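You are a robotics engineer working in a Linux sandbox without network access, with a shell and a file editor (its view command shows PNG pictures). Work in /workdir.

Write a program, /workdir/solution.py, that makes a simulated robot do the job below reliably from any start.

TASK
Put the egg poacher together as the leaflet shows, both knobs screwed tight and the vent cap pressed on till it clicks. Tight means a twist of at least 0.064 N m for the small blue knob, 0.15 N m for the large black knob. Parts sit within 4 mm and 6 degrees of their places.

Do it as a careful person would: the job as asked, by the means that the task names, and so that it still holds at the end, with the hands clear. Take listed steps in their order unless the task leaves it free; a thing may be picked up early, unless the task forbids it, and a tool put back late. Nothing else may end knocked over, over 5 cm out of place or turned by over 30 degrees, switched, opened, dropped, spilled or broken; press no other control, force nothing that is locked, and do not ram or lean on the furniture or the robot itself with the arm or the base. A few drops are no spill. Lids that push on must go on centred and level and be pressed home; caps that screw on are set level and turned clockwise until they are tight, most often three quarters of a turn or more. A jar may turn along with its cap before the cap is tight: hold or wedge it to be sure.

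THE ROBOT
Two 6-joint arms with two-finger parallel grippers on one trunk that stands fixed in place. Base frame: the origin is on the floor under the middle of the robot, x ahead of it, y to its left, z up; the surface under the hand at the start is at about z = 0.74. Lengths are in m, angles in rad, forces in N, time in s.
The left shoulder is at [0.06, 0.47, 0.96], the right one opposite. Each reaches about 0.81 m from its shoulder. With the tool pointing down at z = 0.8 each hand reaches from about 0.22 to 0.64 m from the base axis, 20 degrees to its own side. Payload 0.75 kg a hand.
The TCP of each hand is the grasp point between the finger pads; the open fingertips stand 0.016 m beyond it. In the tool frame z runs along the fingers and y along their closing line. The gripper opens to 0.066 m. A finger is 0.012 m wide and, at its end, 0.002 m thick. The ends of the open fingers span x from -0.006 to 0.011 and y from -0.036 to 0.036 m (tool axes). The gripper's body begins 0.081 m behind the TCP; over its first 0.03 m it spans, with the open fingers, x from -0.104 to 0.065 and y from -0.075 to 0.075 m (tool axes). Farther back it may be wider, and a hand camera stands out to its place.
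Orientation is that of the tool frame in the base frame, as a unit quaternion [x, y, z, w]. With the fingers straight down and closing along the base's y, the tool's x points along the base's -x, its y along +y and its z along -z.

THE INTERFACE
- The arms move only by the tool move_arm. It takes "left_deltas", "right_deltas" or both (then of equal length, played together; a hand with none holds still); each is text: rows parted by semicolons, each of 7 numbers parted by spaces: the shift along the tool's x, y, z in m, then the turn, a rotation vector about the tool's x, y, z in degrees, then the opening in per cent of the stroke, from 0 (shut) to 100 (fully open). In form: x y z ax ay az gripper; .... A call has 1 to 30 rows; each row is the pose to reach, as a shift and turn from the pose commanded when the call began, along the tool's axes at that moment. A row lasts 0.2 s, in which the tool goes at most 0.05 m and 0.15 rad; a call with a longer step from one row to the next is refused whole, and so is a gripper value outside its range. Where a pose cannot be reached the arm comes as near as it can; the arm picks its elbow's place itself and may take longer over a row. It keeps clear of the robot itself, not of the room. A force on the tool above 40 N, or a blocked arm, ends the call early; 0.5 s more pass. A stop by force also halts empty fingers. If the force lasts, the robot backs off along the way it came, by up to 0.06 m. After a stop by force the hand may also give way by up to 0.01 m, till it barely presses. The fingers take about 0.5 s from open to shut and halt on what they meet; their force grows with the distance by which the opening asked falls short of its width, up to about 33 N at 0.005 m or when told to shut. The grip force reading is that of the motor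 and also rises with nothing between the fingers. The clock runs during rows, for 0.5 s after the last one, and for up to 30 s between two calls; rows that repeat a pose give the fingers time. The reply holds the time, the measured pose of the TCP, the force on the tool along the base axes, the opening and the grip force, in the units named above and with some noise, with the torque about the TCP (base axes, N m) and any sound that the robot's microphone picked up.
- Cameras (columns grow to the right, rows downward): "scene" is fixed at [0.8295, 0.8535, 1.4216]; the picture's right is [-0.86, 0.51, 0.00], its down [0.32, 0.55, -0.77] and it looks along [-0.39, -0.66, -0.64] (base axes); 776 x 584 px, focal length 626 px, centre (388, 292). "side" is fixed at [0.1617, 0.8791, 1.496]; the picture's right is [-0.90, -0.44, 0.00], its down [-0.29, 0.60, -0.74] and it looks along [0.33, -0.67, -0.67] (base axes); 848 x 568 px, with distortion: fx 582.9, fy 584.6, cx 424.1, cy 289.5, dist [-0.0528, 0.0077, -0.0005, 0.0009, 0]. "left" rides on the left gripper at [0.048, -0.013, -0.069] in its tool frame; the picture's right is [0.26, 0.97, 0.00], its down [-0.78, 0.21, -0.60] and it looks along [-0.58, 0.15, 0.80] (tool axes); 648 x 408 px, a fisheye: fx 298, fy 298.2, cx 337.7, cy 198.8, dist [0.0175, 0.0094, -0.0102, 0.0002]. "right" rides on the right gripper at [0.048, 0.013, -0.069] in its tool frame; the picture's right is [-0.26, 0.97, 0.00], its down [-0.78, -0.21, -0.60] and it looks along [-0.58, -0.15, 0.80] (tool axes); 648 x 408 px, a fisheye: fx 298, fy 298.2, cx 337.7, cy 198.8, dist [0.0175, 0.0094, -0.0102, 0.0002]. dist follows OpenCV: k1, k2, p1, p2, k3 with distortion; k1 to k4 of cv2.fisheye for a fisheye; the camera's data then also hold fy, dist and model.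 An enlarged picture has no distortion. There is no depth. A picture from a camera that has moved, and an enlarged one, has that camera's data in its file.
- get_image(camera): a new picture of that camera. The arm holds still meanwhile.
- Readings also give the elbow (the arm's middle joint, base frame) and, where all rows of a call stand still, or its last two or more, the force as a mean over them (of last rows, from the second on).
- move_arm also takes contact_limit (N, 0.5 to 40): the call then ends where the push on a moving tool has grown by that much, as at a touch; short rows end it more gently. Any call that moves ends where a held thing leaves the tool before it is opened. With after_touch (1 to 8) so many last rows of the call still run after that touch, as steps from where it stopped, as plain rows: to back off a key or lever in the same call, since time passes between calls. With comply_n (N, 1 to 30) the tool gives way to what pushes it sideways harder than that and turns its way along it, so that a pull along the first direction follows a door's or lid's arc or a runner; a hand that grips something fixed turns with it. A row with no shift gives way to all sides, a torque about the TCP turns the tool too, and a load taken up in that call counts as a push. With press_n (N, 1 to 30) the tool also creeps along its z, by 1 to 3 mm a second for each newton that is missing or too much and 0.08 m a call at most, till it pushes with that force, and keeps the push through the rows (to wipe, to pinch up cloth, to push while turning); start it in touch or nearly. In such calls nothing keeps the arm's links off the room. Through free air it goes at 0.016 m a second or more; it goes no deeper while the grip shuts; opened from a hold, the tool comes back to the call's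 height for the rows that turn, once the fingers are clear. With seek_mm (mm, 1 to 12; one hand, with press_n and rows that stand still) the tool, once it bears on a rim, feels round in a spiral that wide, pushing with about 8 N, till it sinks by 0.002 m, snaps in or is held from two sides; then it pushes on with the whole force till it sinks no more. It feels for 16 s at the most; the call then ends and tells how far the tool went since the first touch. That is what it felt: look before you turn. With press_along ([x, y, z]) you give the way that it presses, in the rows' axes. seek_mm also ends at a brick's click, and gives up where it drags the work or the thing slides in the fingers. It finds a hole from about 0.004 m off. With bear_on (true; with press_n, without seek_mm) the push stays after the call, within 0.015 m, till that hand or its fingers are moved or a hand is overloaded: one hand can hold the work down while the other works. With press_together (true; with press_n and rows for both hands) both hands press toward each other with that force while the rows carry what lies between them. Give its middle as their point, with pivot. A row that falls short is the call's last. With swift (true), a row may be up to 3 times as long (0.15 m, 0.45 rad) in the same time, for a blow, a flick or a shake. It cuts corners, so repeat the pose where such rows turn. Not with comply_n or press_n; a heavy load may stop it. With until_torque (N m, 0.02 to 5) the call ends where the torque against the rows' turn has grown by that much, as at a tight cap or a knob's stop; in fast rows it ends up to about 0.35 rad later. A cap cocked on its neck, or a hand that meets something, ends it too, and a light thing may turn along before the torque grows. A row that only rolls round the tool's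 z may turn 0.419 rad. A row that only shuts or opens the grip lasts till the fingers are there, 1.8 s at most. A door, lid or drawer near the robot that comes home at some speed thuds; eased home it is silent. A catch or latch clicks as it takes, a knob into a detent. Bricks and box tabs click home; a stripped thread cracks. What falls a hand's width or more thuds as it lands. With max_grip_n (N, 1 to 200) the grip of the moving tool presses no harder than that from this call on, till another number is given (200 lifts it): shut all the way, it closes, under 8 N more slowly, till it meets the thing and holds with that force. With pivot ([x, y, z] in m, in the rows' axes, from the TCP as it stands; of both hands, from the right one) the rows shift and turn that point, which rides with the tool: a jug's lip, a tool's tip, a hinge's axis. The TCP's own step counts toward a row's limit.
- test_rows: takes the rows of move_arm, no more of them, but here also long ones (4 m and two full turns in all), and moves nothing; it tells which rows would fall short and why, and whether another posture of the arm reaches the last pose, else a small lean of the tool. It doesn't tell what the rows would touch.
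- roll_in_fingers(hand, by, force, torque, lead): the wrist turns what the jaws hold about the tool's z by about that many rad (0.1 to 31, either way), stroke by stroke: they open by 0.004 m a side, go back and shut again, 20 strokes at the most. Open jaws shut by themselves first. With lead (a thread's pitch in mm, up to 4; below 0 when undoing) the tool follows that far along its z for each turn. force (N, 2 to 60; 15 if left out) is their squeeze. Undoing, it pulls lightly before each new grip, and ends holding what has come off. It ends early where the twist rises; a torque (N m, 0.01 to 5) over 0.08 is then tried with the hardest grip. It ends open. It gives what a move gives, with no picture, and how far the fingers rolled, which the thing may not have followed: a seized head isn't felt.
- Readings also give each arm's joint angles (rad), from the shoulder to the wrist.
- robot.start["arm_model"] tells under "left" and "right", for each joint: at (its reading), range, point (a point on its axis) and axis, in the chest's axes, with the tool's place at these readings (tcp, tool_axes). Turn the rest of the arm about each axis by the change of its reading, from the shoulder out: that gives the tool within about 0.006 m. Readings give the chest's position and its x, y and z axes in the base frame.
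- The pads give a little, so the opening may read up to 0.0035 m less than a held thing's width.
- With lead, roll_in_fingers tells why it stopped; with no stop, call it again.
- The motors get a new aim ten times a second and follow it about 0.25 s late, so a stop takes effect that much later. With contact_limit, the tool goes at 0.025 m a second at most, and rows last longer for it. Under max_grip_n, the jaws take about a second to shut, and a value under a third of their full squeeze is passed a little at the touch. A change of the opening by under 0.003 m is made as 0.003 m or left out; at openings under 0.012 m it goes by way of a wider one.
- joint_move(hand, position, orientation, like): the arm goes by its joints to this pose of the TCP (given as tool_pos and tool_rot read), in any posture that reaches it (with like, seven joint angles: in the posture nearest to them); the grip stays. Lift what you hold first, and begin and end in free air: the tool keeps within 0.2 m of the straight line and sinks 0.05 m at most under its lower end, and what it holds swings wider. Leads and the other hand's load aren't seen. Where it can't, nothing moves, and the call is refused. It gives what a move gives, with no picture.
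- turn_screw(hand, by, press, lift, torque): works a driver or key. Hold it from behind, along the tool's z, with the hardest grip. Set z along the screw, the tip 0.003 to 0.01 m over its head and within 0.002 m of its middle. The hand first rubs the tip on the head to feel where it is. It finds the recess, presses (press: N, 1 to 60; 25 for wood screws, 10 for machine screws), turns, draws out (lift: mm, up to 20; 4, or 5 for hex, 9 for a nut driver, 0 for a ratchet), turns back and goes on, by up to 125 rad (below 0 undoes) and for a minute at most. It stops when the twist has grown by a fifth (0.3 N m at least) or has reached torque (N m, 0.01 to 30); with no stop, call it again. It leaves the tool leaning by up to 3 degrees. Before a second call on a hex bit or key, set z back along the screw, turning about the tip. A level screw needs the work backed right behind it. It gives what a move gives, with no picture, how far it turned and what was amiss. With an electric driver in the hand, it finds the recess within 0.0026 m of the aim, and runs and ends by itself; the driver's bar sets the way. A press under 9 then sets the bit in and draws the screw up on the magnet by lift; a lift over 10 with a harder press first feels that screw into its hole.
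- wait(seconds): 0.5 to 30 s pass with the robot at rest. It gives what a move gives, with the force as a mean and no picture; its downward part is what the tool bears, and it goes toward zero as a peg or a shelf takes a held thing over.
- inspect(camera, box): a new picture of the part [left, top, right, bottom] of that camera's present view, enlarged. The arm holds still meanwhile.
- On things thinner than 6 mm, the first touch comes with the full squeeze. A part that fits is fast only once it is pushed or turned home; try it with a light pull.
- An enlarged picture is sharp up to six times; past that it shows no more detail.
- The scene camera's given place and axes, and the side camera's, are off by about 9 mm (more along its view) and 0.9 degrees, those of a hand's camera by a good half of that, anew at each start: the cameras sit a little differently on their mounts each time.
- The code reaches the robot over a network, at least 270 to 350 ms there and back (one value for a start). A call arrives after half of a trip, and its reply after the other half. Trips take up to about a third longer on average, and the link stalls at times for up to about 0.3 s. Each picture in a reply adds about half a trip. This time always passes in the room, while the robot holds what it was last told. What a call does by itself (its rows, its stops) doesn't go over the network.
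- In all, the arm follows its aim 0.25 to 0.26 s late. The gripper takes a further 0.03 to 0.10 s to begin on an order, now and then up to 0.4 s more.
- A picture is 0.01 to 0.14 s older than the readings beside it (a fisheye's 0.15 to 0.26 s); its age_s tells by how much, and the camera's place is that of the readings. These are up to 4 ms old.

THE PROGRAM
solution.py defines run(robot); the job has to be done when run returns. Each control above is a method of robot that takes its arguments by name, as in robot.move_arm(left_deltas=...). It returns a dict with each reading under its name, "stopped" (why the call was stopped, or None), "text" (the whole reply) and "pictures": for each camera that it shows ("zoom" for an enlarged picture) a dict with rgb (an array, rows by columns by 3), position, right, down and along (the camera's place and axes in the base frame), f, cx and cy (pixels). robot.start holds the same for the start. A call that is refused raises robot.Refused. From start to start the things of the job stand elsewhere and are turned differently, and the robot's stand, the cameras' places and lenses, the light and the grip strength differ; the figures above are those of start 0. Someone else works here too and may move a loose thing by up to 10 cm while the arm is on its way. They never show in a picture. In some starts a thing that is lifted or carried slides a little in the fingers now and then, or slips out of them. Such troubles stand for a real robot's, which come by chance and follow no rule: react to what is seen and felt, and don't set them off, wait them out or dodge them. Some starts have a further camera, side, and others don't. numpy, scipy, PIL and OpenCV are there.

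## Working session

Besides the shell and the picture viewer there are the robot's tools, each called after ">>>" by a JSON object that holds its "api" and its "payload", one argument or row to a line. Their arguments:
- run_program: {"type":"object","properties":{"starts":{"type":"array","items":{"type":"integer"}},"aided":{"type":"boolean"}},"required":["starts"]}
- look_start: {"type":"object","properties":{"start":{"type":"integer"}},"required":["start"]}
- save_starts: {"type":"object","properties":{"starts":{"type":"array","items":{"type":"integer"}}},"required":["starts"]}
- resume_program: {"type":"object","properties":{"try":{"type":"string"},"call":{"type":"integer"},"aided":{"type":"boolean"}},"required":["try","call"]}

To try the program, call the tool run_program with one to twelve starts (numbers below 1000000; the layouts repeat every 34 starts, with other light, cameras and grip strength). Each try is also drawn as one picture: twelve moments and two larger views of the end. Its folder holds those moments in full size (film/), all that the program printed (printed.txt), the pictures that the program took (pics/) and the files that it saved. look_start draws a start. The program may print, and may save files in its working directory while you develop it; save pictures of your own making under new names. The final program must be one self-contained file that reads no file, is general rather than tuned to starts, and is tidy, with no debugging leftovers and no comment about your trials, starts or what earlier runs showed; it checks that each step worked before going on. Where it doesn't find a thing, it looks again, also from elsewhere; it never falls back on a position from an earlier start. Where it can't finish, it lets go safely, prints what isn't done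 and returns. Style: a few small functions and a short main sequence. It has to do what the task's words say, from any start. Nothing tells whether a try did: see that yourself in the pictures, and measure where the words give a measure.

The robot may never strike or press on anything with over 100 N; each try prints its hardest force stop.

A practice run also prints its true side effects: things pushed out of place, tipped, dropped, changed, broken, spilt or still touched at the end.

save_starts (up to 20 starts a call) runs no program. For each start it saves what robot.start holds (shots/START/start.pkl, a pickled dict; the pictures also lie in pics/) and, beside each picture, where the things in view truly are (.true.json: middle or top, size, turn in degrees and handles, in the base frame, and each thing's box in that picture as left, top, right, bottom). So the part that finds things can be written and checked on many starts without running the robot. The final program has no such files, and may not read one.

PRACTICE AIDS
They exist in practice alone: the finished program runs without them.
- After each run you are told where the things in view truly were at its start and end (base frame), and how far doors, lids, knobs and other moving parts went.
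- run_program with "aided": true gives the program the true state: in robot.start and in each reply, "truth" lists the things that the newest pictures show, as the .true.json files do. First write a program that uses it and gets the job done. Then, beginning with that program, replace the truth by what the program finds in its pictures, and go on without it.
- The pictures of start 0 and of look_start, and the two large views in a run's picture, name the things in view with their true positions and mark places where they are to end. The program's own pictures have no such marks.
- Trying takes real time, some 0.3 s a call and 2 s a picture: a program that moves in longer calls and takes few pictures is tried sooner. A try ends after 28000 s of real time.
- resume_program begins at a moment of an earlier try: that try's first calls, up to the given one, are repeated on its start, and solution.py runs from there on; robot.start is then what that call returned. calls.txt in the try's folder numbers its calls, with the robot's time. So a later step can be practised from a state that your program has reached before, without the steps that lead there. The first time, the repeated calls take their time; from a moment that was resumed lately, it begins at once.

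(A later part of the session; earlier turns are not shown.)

```bash
cd /workdir; cat src/a_head.py src/b_vision.py
```

```text
"""Assemble the egg poacher as its leaflet shows.

The pan is drawn to where both hands can work upright. Every part is found and
steered by the hand cameras, which calibrate the arms on the large round parts.
Lengths are in m, except in the part tables, which are in mm.
"""
from dataclasses import dataclass

import cv2
import numpy as np
from scipy.ndimage import gaussian_filter1d, maximum_filter1d
from scipy.spatial.transform import Rotation

MM, DEG = 0.001, np.pi / 180
TABLE = 0.74
AREA = np.array([[0.17, -0.85], [0.83, 0.85]])
UP = np.array([0.0, 0.0, 1.0])
DOWN = np.diag([-1.0, 1.0, -1.0])
STROKE = 0.066

METAL, DARK, BLACK, PALE = (1.6, 0, -1.0), (-0.33, -0.33, -0.33), (0.6, -0.3, -1.2), (0.1, 0.3, 0.7)
YELLOW, RED, BLUE, ANY = (0.6, 0.2, -0.8), (0.9, -0.5, -0.4), (-1.3, 0, 1.3), (0, 0, 0)


@dataclass(frozen=True, eq=False)
class Part:
    """A round part: rings of (radius, height), a colour contrast that marks it, and details.

    Holes and discs are (x, y, radius, low, high, colour).
    """
    name: str
    rings: tuple
    colour: tuple
    height: float
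    count: int = 1
    holes: tuple = ()
    discs: tuple = ()
    period: float = 0

    @property
    def radius(self):
        return max(r for r, _ in self.rings) * MM

    @property
    def waist(self):
        return np.mean([z for r, z in self.rings if r * MM == self.radius]) * MM


CUP_HOLES = tuple((56 * np.cos(a), 56 * np.sin(a), 32, 0, 2.5, METAL) for a in np.arange(45, 360, 90) * DEG)
LID_BOSSES = ((0, 0, 7, 54, 54, METAL), (56, 0, 10, 48.5, 48.5, METAL))
PAN = Part("pan", ((104, 62),), METAL, 62, period=360 * DEG)
CARRIER = Part("carrier", ((98, 1), (98, 2.5)), METAL, 22.5, holes=CUP_HOLES, period=90 * DEG)
LID = Part("lid", ((104, 10.5),), METAL, 62, discs=LID_BOSSES, period=360 * DEG)
CUP = Part("cup", ((17, 0), (25, 8), (35, 26), (35, 29)), YELLOW, 49, count=4,
           holes=((0, 0, 28.4, 29, 29, PALE),), period=360 * DEG)
COLLAR = Part("collar", ((25, 0), (25, 7.3), (24.3, 8)), BLACK, 8)
BLUE_KNOB = Part("blue knob", ((8.5, 0), (11.2, 7), (11.2, 18.7), (9.4, 21)), BLUE, 21)
BLACK_KNOB = Part("black knob", ((11, 0), (17.1, 14), (17.1, 26.5), (14.9, 29)), BLACK, 29)
CAP = Part("vent cap", ((8.6, 0.3), (8.6, 14.3), (6.4, 16.7)), RED, 17)
LARGE = (PAN, CARRIER, LID)
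SMALL = (CUP, COLLAR, BLUE_KNOB, BLACK_KNOB, CAP)


class Failure(Exception):
    """A step that could not be done."""


# ---------------------------------------------------------------- geometry

def rot(vector):
    return cv2.Rodrigues(np.asarray(vector, float))[0]


def rotvec(matrix):
    return Rotation.from_matrix(matrix).as_rotvec()


def frame(position, axes=np.eye(3)):
    pose = np.eye(4)
    pose[:3, :3], pose[:3, 3] = axes, position
    return pose


def upright(xy, z, yaw=0.0):
    return frame([xy[0], xy[1], z], rot(yaw * UP))


def lifted(pose, height):
    return frame(pose[:3, 3] + height * UP, pose[:3, :3])


def backed(pose, distance):
    return pose @ frame(-distance * UP)


def inverse(pose):
    return frame(-pose[:3, :3].T @ pose[:3, 3], pose[:3, :3].T)


def apply(pose, points):
    return points @ pose[:3, :3].T + pose[:3, 3]


def nudged(pose, twist):
    return frame(pose[:3, 3] + twist[:3], rot(twist[3:]) @ pose[:3, :3])


def twist_between(pose, goal):
    return np.r_[goal[:3, 3] - pose[:3, 3], rotvec(goal[:3, :3] @ pose[:3, :3].T)]


def shift_matrix(lever):
    """Maps a twist to the same motion about a point that lies `lever` away."""
    matrix = np.eye(6)
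    matrix[:3, 3:] = np.cross(lever, np.eye(3))
    return matrix


def heading(angle):
    return np.stack([np.cos(angle), np.sin(angle), 0 * angle], -1)


def bearing(vector):
    return np.arctan2(vector[1], vector[0])


def wrap(angle, period=2 * np.pi):
    return (angle + period / 2) % period - period / 2


def norm(vector):
    return np.linalg.norm(vector, axis=-1)


# ---------------------------------------------------------------- vision

YAWS = np.arange(0, 360, 3) * DEG


class View:
    """A hand-camera picture with its colours scaled so that the table is white."""

    def __init__(self, picture, white):
        self.lens = picture
        self.rgb = cv2.GaussianBlur(picture["rgb"].astype(np.float32), (0, 0), 0.8) / white
        self.free = (cv2.blur(picture["rgb"], (5, 5)).max(2) > 8).astype(np.uint8)
        self.free = cv2.erode(self.free, np.ones((7, 7)), borderValue=0)
        self.camera = np.eye(4)
        self.spread = np.zeros((6, 6))

    def pixels(self, points):
        lens, ray = self.lens, apply(inverse(self.camera), points)
        off_axis = np.hypot(ray[..., 0], ray[..., 1]) + 1e-12
        angle = np.minimum(np.arctan2(off_axis, ray[..., 2]), 1.5)
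        scale = angle * np.polyval([*lens["dist"][::-1], 1], angle ** 2) / off_axis
        return ray[..., :2] * scale[..., None] * [lens["f"], lens["fy"]] + [lens["cx"] - 0.5, lens["cy"] - 0.5]

    def sample(self, pixels, image=None):
        image = self.rgb if image is None else image
        return cv2.remap(image, pixels.astype(np.float32), None, cv2.INTER_LINEAR)

    def hide_part(self, part, pose):
        around = heading(np.arange(0, 360, 15) * DEG)
        rings = (*part.rings, (part.rings[-1][0], part.height))
        self.hide(apply(pose, np.vstack([r * around + z * UP for r, z in rings]) * MM))

    def hide(self, points, margin=5):
        """Ignore the part of the picture that the hull of these points covers."""
        hull = cv2.convexHull(self.pixels(points).round().astype(np.int32))
        cv2.fillConvexPoly(self.free, hull, 0)
        cv2.polylines(self.free, [hull], True, 0, 2 * margin)


def circle_edges(rings, colour, eye, count, centre=(0, 0), hole=False):
    """Points, tangents and colours of the silhouette of stacked rings; the part lies to their left."""
    rings, centre = np.array(rings) * MM, np.r_[centre, 0] * MM
    out = heading(np.linspace(0, 2 * np.pi, count, endpoint=False))
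    scale = eye[2] / (eye[2] - rings[:, 1])
    support = (rings[:, 0] + (out @ (centre - eye))[:, None]) * scale
    ring = rings[support.argmin(1) if hole else support.argmax(1)]
    points = centre + out * ring[:, :1] + UP * ring[:, 1:]
    return points, np.cross(UP, out) * (-1 if hole else 1), np.tile(colour, (count, 1))


def outline(part, view, pose, rings=True, details=True):
    """A part's edges as this view sees them, in the part's frame."""
    eye = apply(inverse(pose), view.camera[:3, 3])
    colour = DARK if part.colour is BLACK and pose[2, 3] > TABLE + 0.04 else part.colour
    edges = [circle_edges(part.rings, colour, eye, 120 if part in LARGE else 48)] * rings
    for x, y, r, low, high, colour in (part.holes + part.discs) * details:
        edges.append(circle_edges(((r, low), (r, high)), colour, eye, 28, (x, y), bool(part.holes)))
    return [np.vstack(column) for column in zip(*edges)]


def edge_profiles(view, edges, pose, reach):
    """Contrast across each edge point at offsets up to `reach` px, and the offsets' Jacobian."""
    points, tangents = apply(pose, edges[0]), edges[1] @ pose[:3, :3].T
    at = view.pixels(points)
    along = view.pixels(points + 1e-5 * tangents) - at
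    along /= norm(along)[:, None] + 1e-12
    normal = along[:, ::-1] * [-1, 1]
    slope = np.stack([((view.pixels(points + 1e-5 * axis) - at) * normal).sum(1) for axis in np.eye(3)], 1) / 1e-5
    jacobian = np.hstack([slope, np.cross(points - pose[:3, 3], slope)])
    line = at[:, None] + np.arange(-reach - 1.5, reach + 1.6, 0.5)[:, None] * normal[:, None]
    rgb = np.mean([view.sample(line + side * along[:, None]) for side in (-1.5, 0, 1.5)], 0)
    step = rgb[:, :-6] - rgb[:, 6:]
    contrast = np.where(edges[2].any(1)[:, None], (step * edges[2][:, None]).sum(2), norm(step) / 2)
    free = view.sample(line, view.free)[:, 3:-3] > 0
    return contrast * free, jacobian, free[:, 2 * reach]


def search_twist(contrast, jacobian, start, spread, rng):
    """The twist within the prior that puts the most edge points on a contrast."""
    reach = contrast.shape[1] // 2
    evidence = np.clip(contrast / 0.2, 0, 1)
    weight, rows = np.linalg.inv(spread), np.arange(len(jacobian))
    scatter = np.linalg.inv(weight + jacobian.T @ jacobian / len(rows) * (4 / reach) ** 2)
    best = np.zeros(6)
    for blur in reach * np.array([0.2, 0.14, 0.1, 0.07, 0.05, 0.03, 0.02]):
        table = gaussian_filter1d(maximum_filter1d(evidence, int(blur) + 1), blur / 2 + 0.5)
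        table[:, [0, -1]] = 0
        trials = best + rng.standard_normal((600, 6)) @ np.linalg.cholesky(scatter).T
        column = np.clip(np.rint(2 * trials @ jacobian.T) + reach, 0, 2 * reach).astype(int)
        score = table[rows, column].sum(1) - ((trials + start) @ weight * (trials + start)).sum(1) / 2
        elite = trials[np.argsort(score)[-20:]]
        best, scatter = elite[-8:].mean(0), np.cov(elite.T) + 0.15 * scatter
    return best


@dataclass
class Fit:
    """Where a part was seen, how surely, and the share of its outline that showed and matched."""
    pose: np.ndarray
    spread: np.ndarray
    shown: float
    match: float
    distance: float

    @property
    def xy(self):
        return self.pose[:2, 3]

    @property
    def yaw(self):
        return bearing(self.pose[:, 0])

    @property
    def quality(self):
        return self.match ** 2 * self.shown * 0.25 / max(self.distance, 0.25)


def fit_edges(view, model, guess, spread, reach):
    """Fit model(pose) -> edges to the picture, from a guess with this covariance."""
    pose, rng = guess, np.random.default_rng(0)
    while reach > 3:
        contrast, jacobian, _ = edge_profiles(view, model(pose), pose, reach)
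        pose = nudged(pose, search_twist(contrast, jacobian, twist_between(guess, pose), spread, rng))
        reach //= 3
    weight, offsets = np.linalg.inv(spread), np.arange(-3, 3.1, 0.5)
    for softness in (1.5, 1.0, 0.7, 0.6):
        contrast, jacobian, shown = edge_profiles(view, model(pose), pose, 3)
        peak = contrast[:, 1:-1].argmax(1) + 1
        before, top, after = (contrast[np.arange(len(peak)), peak + k] for k in (-1, 0, 1))
        miss = offsets[peak] + (after - before) / (4 * (2 * top - before - after) + 1e-9)
        found = (top > 0.05) & (top >= after) & (top >= before) & (before * after > 0)
        miss = np.where(found, miss, 0)
        trust = found * np.clip(top / 0.15, 0, 1) / (1 + (miss / softness) ** 2) ** 2
        normal = jacobian.T * trust @ jacobian + weight
        pull = jacobian.T @ (trust * miss) - weight @ twist_between(guess, pose)
        pose = nudged(pose, np.linalg.solve(normal, pull))
    match = (trust * shown).sum() / (shown.sum() + 1e-9)
    return Fit(pose, np.linalg.inv(normal), shown.mean(), match, norm(pose[:3, 3] - view.camera[:3, 3]))


def fit_part(view, part, guess, slack, details=True):
    """Fit a part that stands level within about `slack` of the guess."""
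    shift = shift_matrix(guess[:3, 3] - view.camera[:3, 3])
    spread = shift @ view.spread @ shift.T + np.diag([slack, slack, MM, 0.004, 0.004, 0.1]) ** 2
    blur = 2.5 * np.sqrt(slack ** 2 + spread[2, 2] / 2) * view.lens["f"] / norm(guess[:3, 3] - view.camera[:3, 3])
    return fit_edges(view, lambda pose: outline(part, view, pose, True, details), guess, spread, int(np.clip(blur, 4, 30)))


def likeness(part, rgb):
    """How much each colour looks like the part (0 to 1)."""
    red, green, blue = np.moveaxis(np.log(rgb + 0.03), -1, 0)
    warmth, tint, light = red - blue, green - (red + blue) / 2, rgb.mean(-1)
    metal = ((warmth + 0.02) / 0.08, (0.02 - tint) / 0.015)
    black = ((0.85 - light) / 0.3 + np.maximum(warmth, 0) / 0.2, (0.8 - abs(warmth)) / 0.3)
    tests = {
        PAN: metal, CARRIER: metal, COLLAR: black, BLACK_KNOB: black,
        CUP: ((green - blue) / 0.5, (warmth - 0.3) / 0.5),
        CAP: ((red - green - 0.1) / 0.5, -tint / 0.15),
        BLUE_KNOB: ((-warmth - 0.2) / 0.25, (light - 0.15) / 0.1),
        LID: (tint / 0.02, (0.4 - abs(warmth)) / 0.1)}
    return np.clip(np.minimum(*tests[part]), 0, 1)


def candidates(view, part, box, height):
    """Places in the box that a ring of the part's contrast surrounds."""
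    cell = min(part.radius / 4, 4 * MM)
    span = int(1.5 * part.radius / cell)
    axes = [np.arange(low - span * cell, high + (span + 1) * cell, cell) for low, high in box.T]
    grid = np.stack(np.broadcast_arrays(*np.ix_(*axes), height + part.waist), -1)
    pixels = view.pixels(grid)
    level = view.rgb @ np.float32(METAL) * 4 if part in LARGE else likeness(part, view.rgb)
    slope = np.array(np.gradient(cv2.GaussianBlur(view.sample(pixels, level), (0, 0), 0.8)))
    slope *= cv2.erode(view.sample(pixels, view.free), np.ones((3, 3))) / (np.hypot(*slope) + 0.12)
    offset = np.mgrid[-span:span + 1, -span:span + 1] * cell
    ring = np.exp(-((np.hypot(*offset) - part.radius) / (1.4 * cell)) ** 2)
    score = sum(cv2.filter2D(slope[k], -1, -offset[k] / part.radius * ring / ring.sum()) for k in (0, 1))
    score, grid = score[span:-span, span:-span], grid[span:-span, span:-span]
    peaks = (score == cv2.dilate(score, np.ones((span, span)))) & (score > 0.12) & (norm(grid - view.camera[:3, 3]) < 0.6)
    return grid[peaks][np.argsort(-score[peaks])][:part.count + 2, :2]


def filling(view, part, pose):
    """How well the colours inside the outline suit the part."""
    shares = (0.2, 0.93) if part is CARRIER else (0.5, 0.7)
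    points = np.multiply.outer(shares, heading(np.arange(0, 360, 15) * DEG)) * part.radius + UP * part.waist
    pixels = view.pixels(apply(pose, points))
    free = view.sample(pixels, view.free)
    return (likeness(part, view.sample(pixels)) * free).sum() / (free.sum() + 1)


def detail_yaw(view, part, pose):
    """The yaw at which the part's holes or discs lie best on contrasts."""
    yaws = YAWS[YAWS < part.period]
    points, tangents, colours = outline(part, view, pose, rings=False)
    turns = [upright((0, 0), 0, yaw - bearing(pose[:, 0])) for yaw in yaws]
    edges = [np.vstack([apply(turn, column) for turn in turns]) for column in (points, tangents)]
    contrast, _, shown = edge_profiles(view, edges + [np.tile(colours, (len(yaws), 1))], pose, 3)
    evidence = np.where(shown, np.clip(contrast.max(1) / 0.2, 0, 1) - 0.3, 0).reshape(len(yaws), -1)
    return yaws[gaussian_filter1d(evidence.sum(1), 1, mode="wrap").argmax()]


def handle_votes(view, pose):
    """For each yaw, how much the picture shows a dark bar where the pan's handle would be."""
    spots = np.array([[x, y, 40] for x in range(135, 240, 10) for y in (-22, -5, 5, 22)]) * MM
    pixels = view.pixels(np.array([apply(upright(pose[:2, 3], pose[2, 3], yaw), spots) for yaw in YAWS]))
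    blue = view.sample(pixels)[..., 2].reshape(len(YAWS), -1, 4)
    free = view.sample(pixels, view.free).reshape(blue.shape).min(2)
    ridge = np.minimum(blue[..., 0] / (blue[..., 1] + 0.01), blue[..., 3] / (blue[..., 2] + 0.01))
    return (np.clip((ridge - 1.15) / 0.4, -0.2, 1) * free).mean(1)


def tab_votes(view, pose):
    """For each yaw, how well the picture suits a cup's tab there: yellow outside the cup, bright inside."""
    spots = np.stack(np.meshgrid([31.5], np.arange(-7.5, 8, 2.5), [49, 44, 39]), -1).reshape(-1, 3) * MM
    points = np.array([apply(upright(pose[:2, 3], pose[2, 3], yaw), spots) for yaw in YAWS])
    pixels, local, eye = view.pixels(points), apply(inverse(pose), points), apply(inverse(pose), view.camera[:3, 3])
    behind = norm((eye + (local - eye) * (eye[2] - 29 * MM) / (eye[2] - local[..., 2:]))[..., :2])
    rgb = view.sample(pixels)
    flange = view.sample(view.pixels(apply(pose, (heading(YAWS) * 31.5 + 29 * UP) * MM))[None])[0]
    flange = np.median(flange[likeness(CUP, flange) >= np.median(likeness(CUP, flange))], 0)
    bright = np.clip(1.5 - norm(rgb - flange) / (0.12 * norm(flange) + 0.01), 0, 1)
    votes = np.where(behind > 36.5 * MM, likeness(CUP, rgb) - 0.5, (behind < 27 * MM) * (spots[:, 2] > 45 * MM) * (bright - 0.5))
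    return (votes * view.sample(pixels, view.free)).mean(1)


def find(view, part, box=AREA, height=TABLE):
    """Well-matching fits of the part standing inside the box, best first."""
    fits = []
    for xy in candidates(view, part, box, height):
        if filling(view, part, upright(xy, height)) < 0.3:
            continue
        fit = fit_part(view, part, upright(xy, height), 8 * MM if part in LARGE else 4 * MM, part in SMALL)
        if part in (CARRIER, LID):
            fit = fit_part(view, part, upright(fit.xy, height, detail_yaw(view, part, fit.pose)), 3 * MM)
        fresh = all(norm(fit.xy - other.xy) > part.radius for other in fits)
        if fresh and fit.match > 0.25 and fit.shown > 0.45 and filling(view, part, fit.pose) > 0.35:
            fits.append(fit)
    return sorted(fits, key=lambda fit: -fit.match)


def find_large(view):
    """The pan, carrier and lid as far as this view shows them clearly."""
    found = {}
    fits = [(part, fit) for part in LARGE for fit in find(view, part)[:1] if fit.match > 0.4]
    for part, fit in sorted(fits, key=lambda pair: -pair[1].match):
        if all(norm(fit.xy - other.xy) > 0.16 for other in found.values()):
            found[part] = fit
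    return found


def bare_table(view, points):
    """Which of these points show the table's own colour."""
    pixels = view.pixels(points)
    red, green, blue = np.moveaxis(np.log(view.sample(pixels) + 0.03), -1, 0)
    plain = (abs(red - blue + 0.04) < 0.15) & (abs(green - (red + blue) / 2) < 0.04) & (green > -0.7)
    return plain & (view.sample(pixels, view.free) > 0)


def finger_corners(opening, side, length):
    """A finger's cross-section at this distance behind its tip, in the tool frame."""
    tip = np.array([[-1.4, 0, 15.8], [8.4, 0, 15.8], [8.4, 1.9, 15.8], [-1.4, 1.9, 15.8]]) * MM
    taper = np.array([[-0.35, 0.093, -1], [0.2, 0.093, -1], [0.203, 0.425, -1], [-0.2, 0.425, -1]])
    return (tip + length * taper + [0, opening / 2, 0]) * [1, side, 1]


def finger_edges(opening):
    """The fingers' silhouette as the hand camera sees it."""
    points, tangents = [], []
    for side in (-1, 1):
        tip, root = finger_corners(opening, side, 0), finger_corners(opening, side, 0.03)
        for start, end, count in ((root[0], tip[0], 14), (tip[0], tip[1], 8), (tip[2], root[2], 14)):
            points.append(np.linspace(start, end, count + 4)[2:-2])
            tangents.append(np.tile(side * (start - end) / norm(end - start), (count, 1)))
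    return np.vstack(points), np.vstack(tangents), np.tile(DARK, (len(np.vstack(points)), 1))
```

```bash
cd /workdir; cat src/c_arm.py
```

```text
# ---------------------------------------------------------------- arms

JOINTS = [0, 1, 3, 4, 5, 6]
PLAY = np.array([5, 30, 7, 4, 7, 3]) * 1e-3
STIFFNESS = np.array([250, 250, 250, 100, 145, 25])
ERROR_SIZE = np.array([15, 25, 35, 50, 50, 40, 0.7, 0.3, 0.5, 6, 6, 6, 2, 2, 3]) * 1e-3


class Arm:
    """One arm with its hand camera.

    `error` holds what the readings don't tell: six joint offsets, the camera's
    offset on its mount and a shift of the base. Poses are true poses throughout.
    """

    def __init__(self, robot, name):
        self.robot, self.name, start = robot, name, robot.start
        model, picture = start["arm_model"][name], start["pictures"][name]
        self.zero, self.limits = np.array(model["at"])[JOINTS], np.array(model["range"])[JOINTS]
        self.pivots = np.array(model["point"])[JOINTS] + start["chest position"]
        self.axes = np.array(model["axis"])[JOINTS]
        self.axes /= norm(self.axes)[:, None]
        self.shoulder = self.pivots[1]
        self.rest = frame(np.add(model["tcp"], start["chest position"]), rot(rotvec(np.transpose(model["tool_axes"]))))
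        self.stated_mount = self.mount = inverse(self.rest) @ camera_pose(picture)
        self.q, self.command, self.sag = self.zero.copy(), self.zero.copy(), np.zeros(6)
        self.reading, self.asked = start, STROKE
        self.load, self.held = None, np.eye(4)
        self.clockwise = np.eye(6)[5] * np.sign(self.axes[5] @ self.rest[:3, 2])
        self.white = table_colour(picture["rgb"])
        self.error, self.sightings = np.zeros(15), []
        at_tool = np.c_[self.chain(self.q)[1][:3], np.zeros((3, 9))] / (6 * MM)
        self.prior = np.diag(ERROR_SIZE ** -2.0) + at_tool.T @ at_tool
        self.error_spread = np.linalg.inv(self.prior)

    def read(self, key):
        return np.array(self.reading[f"{self.name}_{key}"])

    # -- kinematics

    def chain(self, q):
        """The tool pose and its Jacobian at these joint angles."""
        motion, axes, pivots = np.eye(4), [], []
        for axis, pivot, angle in zip(self.axes, self.pivots, q - self.zero):
            axes.append(motion[:3, :3] @ axis)
            pivots.append(apply(motion, pivot))
            turn = rot(axis * angle)
            motion = motion @ frame(pivot - turn @ pivot, turn)
        pose = motion @ self.rest
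        return pose, np.hstack([np.cross(axes, pose[:3, 3] - pivots), axes]).T

    def true_chain(self, q):
        pose, jacobian = self.chain(q + self.error[:6])
        pose[:3, 3] += self.error[12:]
        return pose, jacobian

    @property
    def tool(self):
        return self.true_chain(self.q)[0]

    def may_reach(self, goal):
        return norm(backed(goal, 0.2)[:3, 3] - self.shoulder) < 0.62

    def solve(self, goal, q=None):
        """Joint angles for a tool pose, or None where it is out of reach."""
        if not self.may_reach(goal):
            return None
        if q is None:
            swing = -bearing(goal[:3, 3] - self.shoulder)
            q = np.array([swing, 0.7, 1.3, 0, 1.1, wrap(swing + bearing(-goal[:3, 0]))])
        for _ in range(20):
            pose, jacobian = self.true_chain(q)
            miss = twist_between(pose, goal)
            if abs(miss).max() < 1e-5:
                q[5] = wrap(q[5])
                inside = (q > self.limits[:, 0] + 0.03) & (q < self.limits[:, 1] - 0.03)
                return q if inside.all() and q[2] > 0.3 and q[4] > 0.15 else None
            step = np.linalg.solve(jacobian.T @ jacobian + 1e-7 * np.eye(6), jacobian.T @ miss)
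            q = q + step * min(1, 0.4 / abs(step).max())
        return None

    def solve_all(self, goals):
        joints = []
        for goal in goals:
            joints.append(self.solve(goal))
            if joints[-1] is None:
                return None
        return np.array(joints)

    def leaning(self, point, yaw, lean):
        """The tool pose at a point: camera looking toward `yaw`, fingers leaning away from the shoulder."""
        across = np.cross(heading(bearing(point - self.shoulder)), UP)
        return frame(point, rot(across * lean) @ rot(yaw * UP) @ DOWN)

    def reaching(self, point, yaw):
        """The most upright reachable pose at a point."""
        for lean in np.arange(0, 55, 3) * DEG:
            pose = self.leaning(point, yaw, lean)
            if self.solve(pose) is not None:
                return pose
        return None

    # -- motion

    def send(self, commands, opening=None, **options):
        """Play joint commands as rows and take in the reply."""
        self.asked = self.asked if opening is None else opening
        origin = inverse(self.chain(self.command)[0])
        poses = [origin @ self.chain(command)[0] for command in commands]
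        rows = [np.r_[pose[:3, 3], rotvec(pose[:3, :3]) / DEG, 100 * self.asked / STROKE] for pose in poses]
        steps = np.array([twist_between(a, b) for a, b in zip([np.eye(4)] + poses, poses)])
        if norm(steps[:, :3]).max() > 0.048 or norm(steps[:, 3:]).max() > 0.145:
            options["swift"] = True
        options[f"{self.name}_deltas"] = ";".join(" ".join(f"{value:.5f}" for value in row) for row in rows)
        self.command = commands[-1].copy()
        self.take_in(self.robot.move_arm(**options))

    def take_in(self, reply):
        self.reading = reply
        q = self.read("joint angles")[JOINTS]
        pose, jacobian = self.chain(q)
        gain = np.linalg.solve(jacobian[:3] @ jacobian[:3].T + 0.03 * np.eye(3), jacobian[:3]).T
        self.q = q + gain @ (self.read("tool_pos") - pose[:3, 3])
        if reply["stopped"] or "out of reach" in reply["text"]:
            self.command = self.q.copy()

    def follow(self, path, opening=None):
        """Run a joint path, leading each joint by its friction play, and learn the sag from the result."""
        for first in range(0, len(path), 30):
            lead, before, commands = self.command - self.q - self.sag, self.q, []
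            for previous, q in zip([self.q] + path[first:], path[first:first + 30]):
                lead = np.where(abs(q - previous) > 3e-4, np.sign(q - previous) * PLAY / 2, lead)
                commands.append(q + self.sag + lead)
            self.send(commands, opening)
            if self.reading["stopped"]:
                raise Failure(f"the {self.name} arm was stopped: {self.reading['stopped']}")
            actual = self.command - self.q
            sliding = (abs(self.q - before) > 2e-3) & (abs(lead) >= PLAY / 2)
            self.sag = np.where(sliding, actual - lead, np.clip(self.sag, actual - PLAY / 2, actual + PLAY / 2))

    def move(self, *goals, opening=None, speed=1.0):
        """Go through these tool poses in straight lines."""
        path = [self.q]
        for goal in goals:
            start, end = path[-1], self.solve(goal)
            if end is None:
                raise Failure(f"a pose is out of the {self.name} arm's reach")
            origin = self.true_chain(start)[0]
            size = max(norm(goal[:3, 3] - origin[:3, 3]) / 0.045, abs(end - start).max() / 0.25)
            for t in np.linspace(0, 1, int(size / speed + 2.5) + 1)[1:]:
                share = t * t * (2.5 - 1.5 * t) if size > 2 else t * (2 - t)
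                q = start + share * (end - start)
                on_line = frame(origin[:3, 3] + share * (goal[:3, 3] - origin[:3, 3]), self.true_chain(q)[0][:3, :3])
                exact = self.solve(on_line, q)
                path.append(q if exact is None else exact)
        self.follow(path[1:], opening)

    def raised(self, pose, height):
        """The pose lifted to this height, and drawn in toward the shoulder if need be."""
        pose = lifted(pose, max(0, height - pose[2, 3]))
        inward = -heading(bearing(pose[:3, 3] - self.shoulder))
        for distance in np.cumsum(np.arange(30)) * MM:
            drawn = frame(pose[:3, 3] + distance * inward, pose[:3, :3])
            if self.solve(drawn) is not None:
                return drawn
        return pose

    def travel(self, goal, height=TABLE + 0.17, opening=None):
        """Go to a pose by way of a safe height."""
        far = norm(goal[:2, 3] - self.tool[:2, 3]) > 0.01
        ends = [self.raised(pose, height) for pose in (self.tool, goal) if far and pose[2, 3] < height - 0.01]
        self.move(*ends, goal, opening=opening)

    def trim(self, goal):
        """A short, exact move that leaves elbow and forearm still where they are nearly right."""
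        q = self.solve(goal, self.q.copy())
        if q is None:
            raise Failure(f"a pose is out of the {self.name} arm's reach")
        still = [j for j in (2, 3) if abs(q[j] - self.q[j]) < 0.016]
        q[still] = self.q[still]
        pose, jacobian = self.true_chain(q)
        q[[0, 1, 4, 5]] += np.linalg.solve(jacobian[[0, 1, 2, 5]][:, [0, 1, 4, 5]], twist_between(pose, goal)[[0, 1, 2, 5]])
        self.follow([self.q + share * (q - self.q) for share in (0.6, 0.9, 1, 1)])

    def settle(self, goal, tolerance=MM):
        for _ in range(4):
            miss = twist_between(self.tool, goal)
            if norm(miss[:3] * [1, 1, 0.5]) < tolerance and norm(miss[3:]) < 1.5 * DEG:
                break
            self.trim(goal)

    def grip(self, opening):
        self.send([self.command], opening)
        return float(self.read("opening"))

    def push(self, newtons):
        """The change of the joint command that makes the soft arm press straight down with this force."""
        return self.true_chain(self.q)[1][2] * -newtons / STIFFNESS

    def glide(self, change, rows, **options):
        """Change the joint command evenly; True if it ran without a stop."""
        self.send([self.command + change * share for share in np.linspace(0, 1, rows + 1)[1:]], **options)
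        return not self.reading["stopped"]

    def seek(self, width, newtons):
        """Press down and feel round for a hole."""
        self.send([self.command] * 3, press_n=newtons, seek_mm=width, press_along=list(-self.tool[2, :3]))
        self.command = self.q + self.sag + (0 if self.reading["stopped"] else self.push(newtons))

    # -- camera and calibration

    def camera(self, q):
        """The true camera pose and its Jacobian with respect to `error`."""
        tool, jacobian = self.true_chain(q)
        pose = tool @ nudged(np.eye(4), self.error[6:12]) @ self.mount
        at_tool = np.hstack([jacobian, np.kron(np.eye(2), tool[:3, :3]), np.eye(6, 3)])
        return pose, shift_matrix(pose[:3, 3] - tool[:3, 3]) @ at_tool

    def look(self):
        picture = self.robot.get_image(camera=self.name)["pictures"][self.name]
        return self.view_of(picture)

    def view_of(self, picture):
        pose, jacobian = self.chain(self.q)
        self.q = self.q + np.linalg.solve(jacobian, twist_between(pose, camera_pose(picture) @ inverse(self.stated_mount)))
        view = View(picture, self.white)
        view.q, view.opening = self.q, float(self.read("opening"))
        self.place_view(view)
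        for side in (-1, 1):
            corners = [finger_corners(view.opening, side, length) for length in (*np.arange(0, 0.09, 0.01), 0.11)]
            view.hide(apply(self.tool, np.vstack(corners)), 3)
        return view

    def place_view(self, view):
        view.camera, jacobian = self.camera(view.q)
        view.spread = jacobian @ self.error_spread @ jacobian.T + np.diag([MM] * 3 + [0.004] * 3) ** 2

    def calibrate_mount(self, picture):
        """Find the camera's true place on the hand from the fingers' silhouette."""
        guess = inverse(self.stated_mount)
        shift = shift_matrix(guess[:3, 3])
        spread = shift @ np.diag([3.5 * MM, 3.5 * MM, 7 * MM, 0.008, 0.008, 0.008]) ** 2 @ shift.T
        edges = finger_edges(float(self.read("opening")))
        fit = fit_edges(View(picture, self.white), lambda _: edges, guess, spread, 45)
        self.mount = inverse(fit.pose)
        return fit.match > 0.7

    def note(self, view, fit, landmark, height):
        """Keep the sighting of a level part at a known height."""
        spread = fit.spread[:5, :5] * 4 + np.diag([1.2 * MM, 1.2 * MM, 0.8 * MM, 0.004, 0.004]) ** 2
        self.sightings.append((view.q, inverse(view.camera) @ fit.pose, np.linalg.inv(spread), landmark, height))

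    def calibrate(self):
        """Estimate `error` anew from all the sightings."""
        places = {}
        for _ in range(6):
            terms = []
            for q, seen, weight, mark, z in self.sightings:
                camera, jacobian = self.camera(q)
                pose = camera @ seen
                miss = np.r_[pose[:3, 3] - [*places.setdefault(mark, pose[:2, 3]), z], np.cross(UP, pose[:3, 2])[:2]]
                terms.append((mark, miss, (shift_matrix(pose[:3, 3] - camera[:3, 3]) @ jacobian)[:5], weight))
            marks = list(places)
            normal = np.eye(15 + 2 * len(marks))
            normal[:15, :15] = self.prior
            pull = np.r_[-self.prior @ self.error, np.zeros(2 * len(marks))]
            for mark, miss, jacobian, weight in terms:
                full = np.c_[jacobian, -np.kron(np.equal(marks, mark), np.eye(5, 2))]
                weight = weight / (1 + miss @ weight @ miss / 15)
                normal += full.T @ weight @ full
                pull -= full.T @ weight @ miss
            step = np.linalg.solve(normal, pull)
            self.error = self.error + step[:15]
            places = {mark: places[mark] + shift for mark, shift in zip(marks, step[15:].reshape(-1, 2))}
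        self.error_spread = np.linalg.inv(normal)[:15, :15]


def camera_pose(picture):
    return frame(picture["position"], rot(rotvec(np.transpose([picture[key] for key in ("right", "down", "along")]))))


def table_colour(rgb):
    colours = cv2.blur(rgb, (5, 5))[::4, ::4].reshape(-1, 3).astype(np.float32) + 1
    warmth = np.log(colours[:, 0] / colours[:, 2])
    bluish = (warmth < np.percentile(warmth, 25)) & (colours[:, 1] > 60)
    near = abs(warmth - np.median(warmth[bluish]) - 0.02) < 0.07
    return np.median(colours[near & (colours[:, 1] > 60)], 0)
```

```bash
cd /workdir; cat src/d_bench.py src/e_handling.py
```

```text
# ---------------------------------------------------------------- the things on the table

SURVEY = ((0.33, 0.36, 0), (0.28, 0.10, 0), (0.44, 0.15, -20), (0.50, 0.30, -70),
          (0.54, 0.30, 20), (0.45, 0.35, 90), (0.52, 0.50, 20))
PARKING = (0.33, 0.45, 0)


@dataclass(eq=False)
class Thing:
    """A part as last seen. `mark` names it as a landmark for as long as it stays put."""
    part: Part
    pose: np.ndarray
    level: float = TABLE
    votes: np.ndarray = 0.0
    mark: int = 0
    fitted: bool = False

    @property
    def xy(self):
        return self.pose[:2, 3]

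    @property
    def yaw(self):
        return bearing(self.pose[:, 0])

    @property
    def footprint(self):
        """Upright cylinders (x, y, radius, top) that enclose it."""
        top = self.level + self.part.height * MM
        handle = [[*apply(self.pose, np.array([r * MM, 0, 0]))[:2], 0.016, top] for r in range(115, 240, 15)]
        return np.array([[*self.xy, self.part.radius, top]] + handle * (self.part is PAN))

    def moved_to(self, pose):
        self.pose, self.level = upright(pose[:2, 3], pose[2, 3], bearing(pose[:, 0])), pose[2, 3]
        self.votes, self.mark = 0.0, self.mark + 1

    def update(self, view, fit):
        yaw = fit.yaw if self.part in (CARRIER, LID) else self.yaw
        if self.part in (PAN, CUP):
            self.votes = self.votes + (tab_votes if self.part is CUP else handle_votes)(view, fit.pose)
            smooth = gaussian_filter1d(self.votes, 1.5, mode="wrap")
            if smooth.max() > 0.03:
                near = abs(wrap(YAWS - YAWS[smooth.argmax()])) < 20 * DEG
                yaw = bearing(near * np.maximum(smooth - 0.6 * smooth.max(), 0) @ heading(YAWS))
        self.pose = upright(fit.xy, fit.pose[2, 3], yaw)


def gap(cylinders, others):
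    """The least free distance between two sets of footprints."""
    return (norm(cylinders[:, None, :2] - others[:, :2]) - cylinders[:, 2:3] - others[:, 2]).min()


def swept(cylinders, shift):
    """The footprints that these pass through on a straight shift."""
    return np.vstack([cylinders + np.r_[share * shift, 0, 0] for share in np.linspace(0, 1, 21)])


class Bench:
    """Both arms and all the parts."""

    def __init__(self, robot):
        self.left, self.right = self.arms = Arm(robot, "left"), Arm(robot, "right")
        self.things, self.busy = [], None
        self.places, self.room, self.reserved = np.zeros((0, 2)), np.zeros(0), np.zeros((0, 4))

    def __getitem__(self, part):
        return next(thing for thing in self.things if thing.part is part)

    def footprints(self, *spared):
        return np.vstack([thing.footprint for thing in self.things if thing not in spared])

    def use(self, arm):
        """Park the other arm, so that this one has the table to itself."""
        if self.busy not in (None, arm):
            self.busy.travel(overlook(self.busy, *PARKING), opening=STROKE)
        self.busy = arm
        return arm


def overlook(arm, x, y, yaw):
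    side = np.sign(arm.shoulder[1])
    return frame([x, side * y, TABLE + 0.26], rot(side * yaw * DEG * UP) @ rot([0, 10 * DEG, 0]) @ DOWN)


def sweep(bench, arm, turn):
    """Pictures of this arm's half of the table."""
    views = []
    for x, y, yaw in SURVEY:
        bench.use(arm).travel(overlook(arm, x, y, yaw + turn), opening=STROKE)
        views.append(arm.look())
    return views


def calibrate_on(arm, views):
    for _ in range(2):
        arm.sightings = []
        for view in views:
            for part, fit in find_large(view).items():
                arm.note(view, fit, f"{part.name} 0", TABLE)
        arm.calibrate()
        for view in views:
            arm.place_view(view)


def identify(views, parts, known=()):
    """Things for these parts, at the places that most views agree on and that nothing else claims."""
    claims, things = [], []
    for part in set(parts):
        seen = [(view, fit) for view in views for fit in find(view, part)]
        for _, first in seen:
            near = [(view, fit) for view, fit in seen if norm(fit.xy - first.xy) < 0.025]
            claims.append((sum(fit.quality for _, fit in near), part, near))
    for _, part, near in sorted(claims, key=lambda claim: -claim[0]):
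        thing = Thing(part, np.eye(4))
        for view, fit in sorted(near, key=lambda pair: pair[1].quality):
            thing.update(view, fit)
        wanted = sum(other.part is part for other in things) < parts.count(part)
        if wanted and all(gap(thing.footprint[:1], other.footprint) > -0.02 for other in (*known, *things)):
            things.append(thing)
    return things


def map_table(views, things):
    """Places on the table and how far each lies from its edge or from anything unknown."""
    grid = np.stack(np.broadcast_arrays(*np.ix_(*(np.arange(*span, 0.01) for span in AREA.T)), TABLE), -1)
    table = sum(bare_table(view, grid) for view in views) > 0
    for x, y, radius, _ in np.vstack([thing.footprint for thing in things]):
        table |= norm(grid[..., :2] - [x, y]) < radius + 0.02
    table = cv2.morphologyEx(np.pad(table.astype(np.uint8), 3), cv2.MORPH_CLOSE, np.ones((3, 3)))
    room = cv2.distanceTransform(table, cv2.DIST_L2, 5)[3:-3, 3:-3] * 0.01
    return grid[..., :2].reshape(-1, 2), room.ravel()


def survey(bench):
    """Calibrate both arms and find every part, looking from new stations until none is missing."""
    parts = [part for part in LARGE + SMALL for _ in range(part.count)]
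    views = {arm: [] for arm in bench.arms}
    for turn in (0, 30, -30):
        for arm in bench.arms:
            views[arm] += sweep(bench, arm, turn)
            calibrate_on(arm, views[arm])
        bench.things = identify(sum(views.values(), []), parts)
        if len(bench.things) == len(parts):
            bench.places, bench.room = map_table(sum(views.values(), []), bench.things)
            return
    raise Failure("not all the parts are in sight")


def sight(bench, arm, thing, view, slack):
    """Update a thing from a view in which it stands within `slack` of where it was; False if it doesn't show."""
    part = thing.part
    if slack < 0.01:
        fits = [fit_part(view, part, upright(thing.xy, thing.level, thing.yaw), slack)]
        fits = [fit for fit in fits if fit.match > 0.3 and fit.shown > 0.2]
    else:
        others = bench.footprints(thing, *(other for other in bench.things if other.level > thing.level + 0.01))
        fits = find(view, part, thing.xy + np.array([[-slack], [slack]]), thing.level)
        fits = [fit for fit in fits if thing.level > TABLE + 0.01 or gap(np.array([[*fit.xy, part.radius]]), others) > -0.02]
    if not fits:
        return False
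    fit = max(fits, key=lambda fit: fit.match - norm(fit.xy - thing.xy))
    if norm(fit.xy - thing.xy) > 0.02:
        thing.moved_to(upright(fit.xy, thing.level, thing.yaw))
    if part in LARGE and fit.match > 0.4:
        arm.note(view, fit, f"{part.name} {thing.mark}", thing.level)
        seen = inverse(view.camera) @ fit.pose
        arm.calibrate()
        arm.place_view(view)
        fit.pose = view.camera @ seen
    thing.update(view, fit)
    return True


def look_at(bench, arm, thing, turn=0):
    """A view of a thing from above, with the camera swung round it by `turn` degrees."""
    yaw = bearing(thing.pose[:3, 3] - arm.shoulder) + turn * DEG
    point = np.r_[thing.xy, thing.level + (0.17 if thing.part in LARGE else 0.13)] - 0.02 * heading(yaw)
    bench.use(arm).travel(arm.raised(arm.leaning(point, yaw, 0), 0), max(point[2], TABLE + 0.17), STROKE)
    return arm.look()


def search(bench, thing):
    """Find a thing anew: from three sides near where it was, then all over the table."""
    arm = min(bench.arms, key=lambda arm: norm(thing.xy - arm.shoulder[:2]))
    for turn in (0, 70, -70):
        view = look_at(bench, arm, thing, turn)
        if sight(bench, arm, thing, view, 0.13):
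            return
    views = [view for arm in bench.arms for view in sweep(bench, arm, 15)]
    found = identify(views, [thing.part], [other for other in bench.things if other is not thing])
    if not found:
        raise Failure(f"the {thing.part.name} is nowhere in sight")
    thing.moved_to(upright(found[0].xy, TABLE, found[0].yaw))
# ---------------------------------------------------------------- handling

GRIPS = {  # part: height of the grip, width between the pads (mm), pads' offset from the roll axis
    CARRIER: (9, 16, 3), LID: (52.5, 14, 3), CUP: (42, 4, 3), COLLAR: (6, 50, 3),
    BLUE_KNOB: (12, 24, 0), BLACK_KNOB: (19, 36, 0), CAP: (10, 18, 2)}
PAD = 10.8 * MM
BODY = np.array([[x, y, -81] for x in (-30, 30) for y in (-75, -40, 40, 75)]
                + [[x, y, z] for x, z in ((-104, -81), (-65, -81), (65, -62), (40, -62)) for y in (-30, 0, 30)]) * MM


def gape(part):
    return min(STROKE, (GRIPS[part][1] + 20) * MM)


def pinches(thing, outward, by_rim):
    """Points at which the pads can meet on a thing, each with the direction of the squeeze."""
    origin, height = thing.pose[:3, 3], GRIPS[thing.part][0] * MM
    if by_rim:
        sides = [heading(outward + turn) for turn in np.arange(135, 226, 15) * DEG]
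        return [(origin + (30.5 * side + 23 * UP) * MM, side * np.cos(15 * DEG) - UP * np.sin(15 * DEG))
                for side in sides if side @ thing.pose[:3, 0] < 0.6]
    if thing.part is CUP:
        return [(origin + 31.5 * MM * thing.pose[:3, 0] + height * UP, thing.pose[:3, 0])]
    return [(origin + height * UP, heading(outward + turn)) for turn in np.arange(0, 180, 15) * DEG]


def grips(arm, thing, lean, by_rim):
    """Tool poses whose fingers lean outward by this angle, each with the pose that the squeeze gives the thing.

    Only a cup may be tipped by the squeeze, and only away from the table.
    """
    for point, squeeze in pinches(thing, bearing(thing.xy - arm.shoulder[:2]), by_rim):
        for side in (-1, 1):
            tool = arm.leaning(point + 4 * MM * np.sin(lean) * UP, bearing(squeeze) - side * np.pi / 2, lean)
            tip = np.cross(squeeze, side * tool[:3, 1])
            squeezed = frame(point, rot(tip)) @ frame(-point) @ thing.pose
            if norm(tip) < 3 * DEG or (thing.part is CUP and squeezed[2, 3] > thing.pose[2, 3] - 2 * MM):
                yield tool @ frame([-GRIPS[thing.part][2] * MM, 0, -PAD]), squeezed


def clearance(bench, tool, thing):
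    """How far the open hand stays from the furniture and from the things other than this one."""
    fingers = [finger_corners(gape(thing.part), side, length) for side in (-1, 1) for length in np.arange(0, 0.08, 0.015)]
    points = apply(tool, np.vstack(fingers + [BODY]))
    x, y, radius, top = bench.footprints(thing).T
    beside = norm(points[:, None, :2] - np.c_[x, y]) - radius
    body = points[-len(BODY):]
    leaflet = 0.72 + 0.3 * (body[:, 2] - TABLE) - body[:, 0] + np.maximum(0, abs(body[:, 1] - 0.2) - 0.33)
    platform = np.maximum(points[:, 0] - 0.195, points[:, 2] - TABLE - 0.05)
    return min(np.maximum(beside, points[:, 2:] - top).min(), body[:, 2].min() - TABLE, leaflet.min(), platform.min())


def reaches(arm, tool):
    """Joint angles at a tool pose if the arm also has room to come and go there, else None."""
    joints = arm.solve_all([tool, backed(tool, 0.03), lifted(tool, 0.01)])
    return None if joints is None or joints[:, 4].min() < 0.28 or abs(joints[:, 3]).max() > 1 else joints[0]


def best_grip(bench, arms, thing, most_lean, suits=None, by_rim=False):
    """The most upright clear grip that reaches a thing and suits its seat, or None.

    A grip is an arm, its tool's pose in the thing's frame and the held thing's pose in the tool's.
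    """
    for lean in np.arange(0, most_lean + 1, 4) * DEG:
        for arm in arms:
            options = []
            for tool, squeezed in grips(arm, thing, lean, by_rim):
                q = reaches(arm, tool)
                free = 0 if q is None else 1 if thing.level > TABLE + 0.01 else clearance(bench, tool, thing)
                if free > 6 * MM:
                    merit = min(free, 0.02) / 0.01 - abs(q[5]) - abs(q[3]) + min(q[2], 0.7)
                    options.append((merit, inverse(thing.pose) @ tool, inverse(tool) @ squeezed))
            for _, grip, held in sorted(options, key=lambda option: -option[0]):
                if suits is None or suits(arm, held):
                    return arm, grip, held
    return None


def must_see(bench, arm, thing, view, slack):
    if not sight(bench, arm, thing, view, slack):
        raise Failure(f"the {thing.part.name} is not where it was")


def pick(bench, thing, choose):
    """Steer the fingers round a thing and lift it a little. choose(arms) gives an arm and a grip."""
    part, choice = thing.part, choose(bench.arms)
    if choice is None:
        raise Failure(f"no grip reaches the {part.name}")
    arm, grip, _ = choice
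    above = arm.raised(backed(thing.pose @ grip, 0.05), thing.level + (0.17 if part in LARGE else 0.13))
    bench.use(arm).travel(above, opening=STROKE)
    must_see(bench, arm, thing, arm.look(), 0.13 if thing.level < TABLE + 0.01 else 6 * MM)
    choice = choose([arm])
    if choice is None:
        raise Failure(f"the {part.name} is out of reach now")
    _, grip, held = choice
    arm.travel(arm.raised(backed(thing.pose @ grip, 0.045), 0), above[2, 3])
    must_see(bench, arm, thing, arm.look(), 5 * MM)
    arm.move(backed(thing.pose @ grip, 0.02), opening=gape(part))
    sight(bench, arm, thing, arm.look(), 2 * MM)
    arm.trim(backed(thing.pose @ grip, 0.008))
    arm.settle(thing.pose @ grip)
    arm.load, arm.held = thing, inverse(arm.tool) @ thing.pose @ grip @ held
    arm.grip(0)
    arm.move(arm.raised(lifted(arm.tool, 0.02), 0))
    measure_load(arm, arm.look())
    return arm


def measure_load(arm, view):
    """Measure anew how the load lies in the hand, and blank it out of the view."""
    part = arm.load.part
    if arm.read("opening") < (GRIPS[part][1] * 0.8 - 2) * MM:
        raise Failure(f"the {part.name} is not in the hand")
    tilt = 0.15 if part is CUP else 0.04
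    spread = np.diag([2.5 * MM, 2.5 * MM, 1.5 * MM, tilt, tilt, 0.1]) ** 2
    fit = fit_edges(view, lambda pose: outline(part, view, pose), part.colour, arm.tool @ arm.held, spread, 18)
    if fit.match > 0.3:
        arm.held = inverse(arm.tool) @ fit.pose
    view.hide_part(part, arm.tool @ arm.held)
    return view


def holding_at(arm, pose):
    """The tool pose that puts the load at this pose."""
    return pose @ inverse(arm.held)


def carry(bench, arm, pose):
    """Take the load to a pose, just high enough to clear what lies on the way."""
    now, part = arm.tool @ arm.held, arm.load.part
    way = swept(np.array([[*now[:2, 3], max(part.radius, 0.04), 0]]), (pose - now)[:2, 3])
    tops = [cylinder[3] for cylinder in bench.footprints(arm.load) if gap(way, cylinder[None]) < 0.02]
    arm.travel(arm.raised(holding_at(arm, pose), 0), max(tops + [TABLE]) + 0.035 + arm.tool[2, 3] - now[2, 3])


def let_go(arm, rise=0.05):
    """Open the fingers a little and draw the hand back."""
    arm.load.moved_to(arm.tool @ arm.held)
    arm.grip(min(STROKE, arm.read("opening") + 11 * MM))
    arm.load = None
    arm.move(arm.raised(backed(arm.tool, 0.02), 0), arm.raised(backed(arm.tool, rise), 0))


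def free_place(bench, arm):
    """The nearest clear place on the table where the load can be set down and taken again upright."""
    thing, places = arm.load, bench.places
    others = np.vstack([bench.footprints(thing), bench.reserved])
    free = np.minimum(bench.room, (norm(places[:, None] - others[:, :2]) - others[:, 2]).min(1)) - thing.part.radius
    reach = norm(places - arm.shoulder[:2]) + 0.03 * (thing.part is CUP)
    cost = norm(places - thing.xy) + 4 * np.maximum(0, 0.04 - free) + 6 * np.maximum(0, reach - 0.55)
    fingers = holding_at(arm, upright((0, 0), 0))[:3, 2]
    lean = np.arccos(min(1, -fingers[2]))
    usable = (free > 0.012) & (reach > 0.3 + 0.46 * lean) & (reach < 0.68)
    for xy in places[usable][np.argsort(cost[usable])][:300]:
        for outward in (bearing(thing.xy - arm.shoulder[:2]) - thing.yaw, bearing(fingers)):
            pose = upright(xy, TABLE, bearing(xy - arm.shoulder[:2]) - outward)
            tool = holding_at(arm, pose)
            if clearance(bench, tool, thing) > 0.012 and reaches(arm, tool) is not None:
                return pose
    return upright(thing.xy, thing.level, thing.yaw)


def put_down(bench, arm):
    thing, pose = arm.load, free_place(bench, arm)
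    carry(bench, arm, lifted(pose, 0.025))
    measure_load(arm, arm.look())
    for height in (0.008, -0.001, -0.001):
        arm.trim(arm.raised(holding_at(arm, lifted(pose, height)), 0))
    let_go(arm)
    thing.moved_to(pose)


def set_aside(bench, thing):
    """Move a thing to a free place within upright reach, with a leaning hand if it lies far off."""
    def choose(arms):
        return (best_grip(bench, arms, thing, 32)
                or best_grip(bench, arms, thing, 44, by_rim=thing.part is CUP))

    put_down(bench, pick(bench, thing, choose))
```

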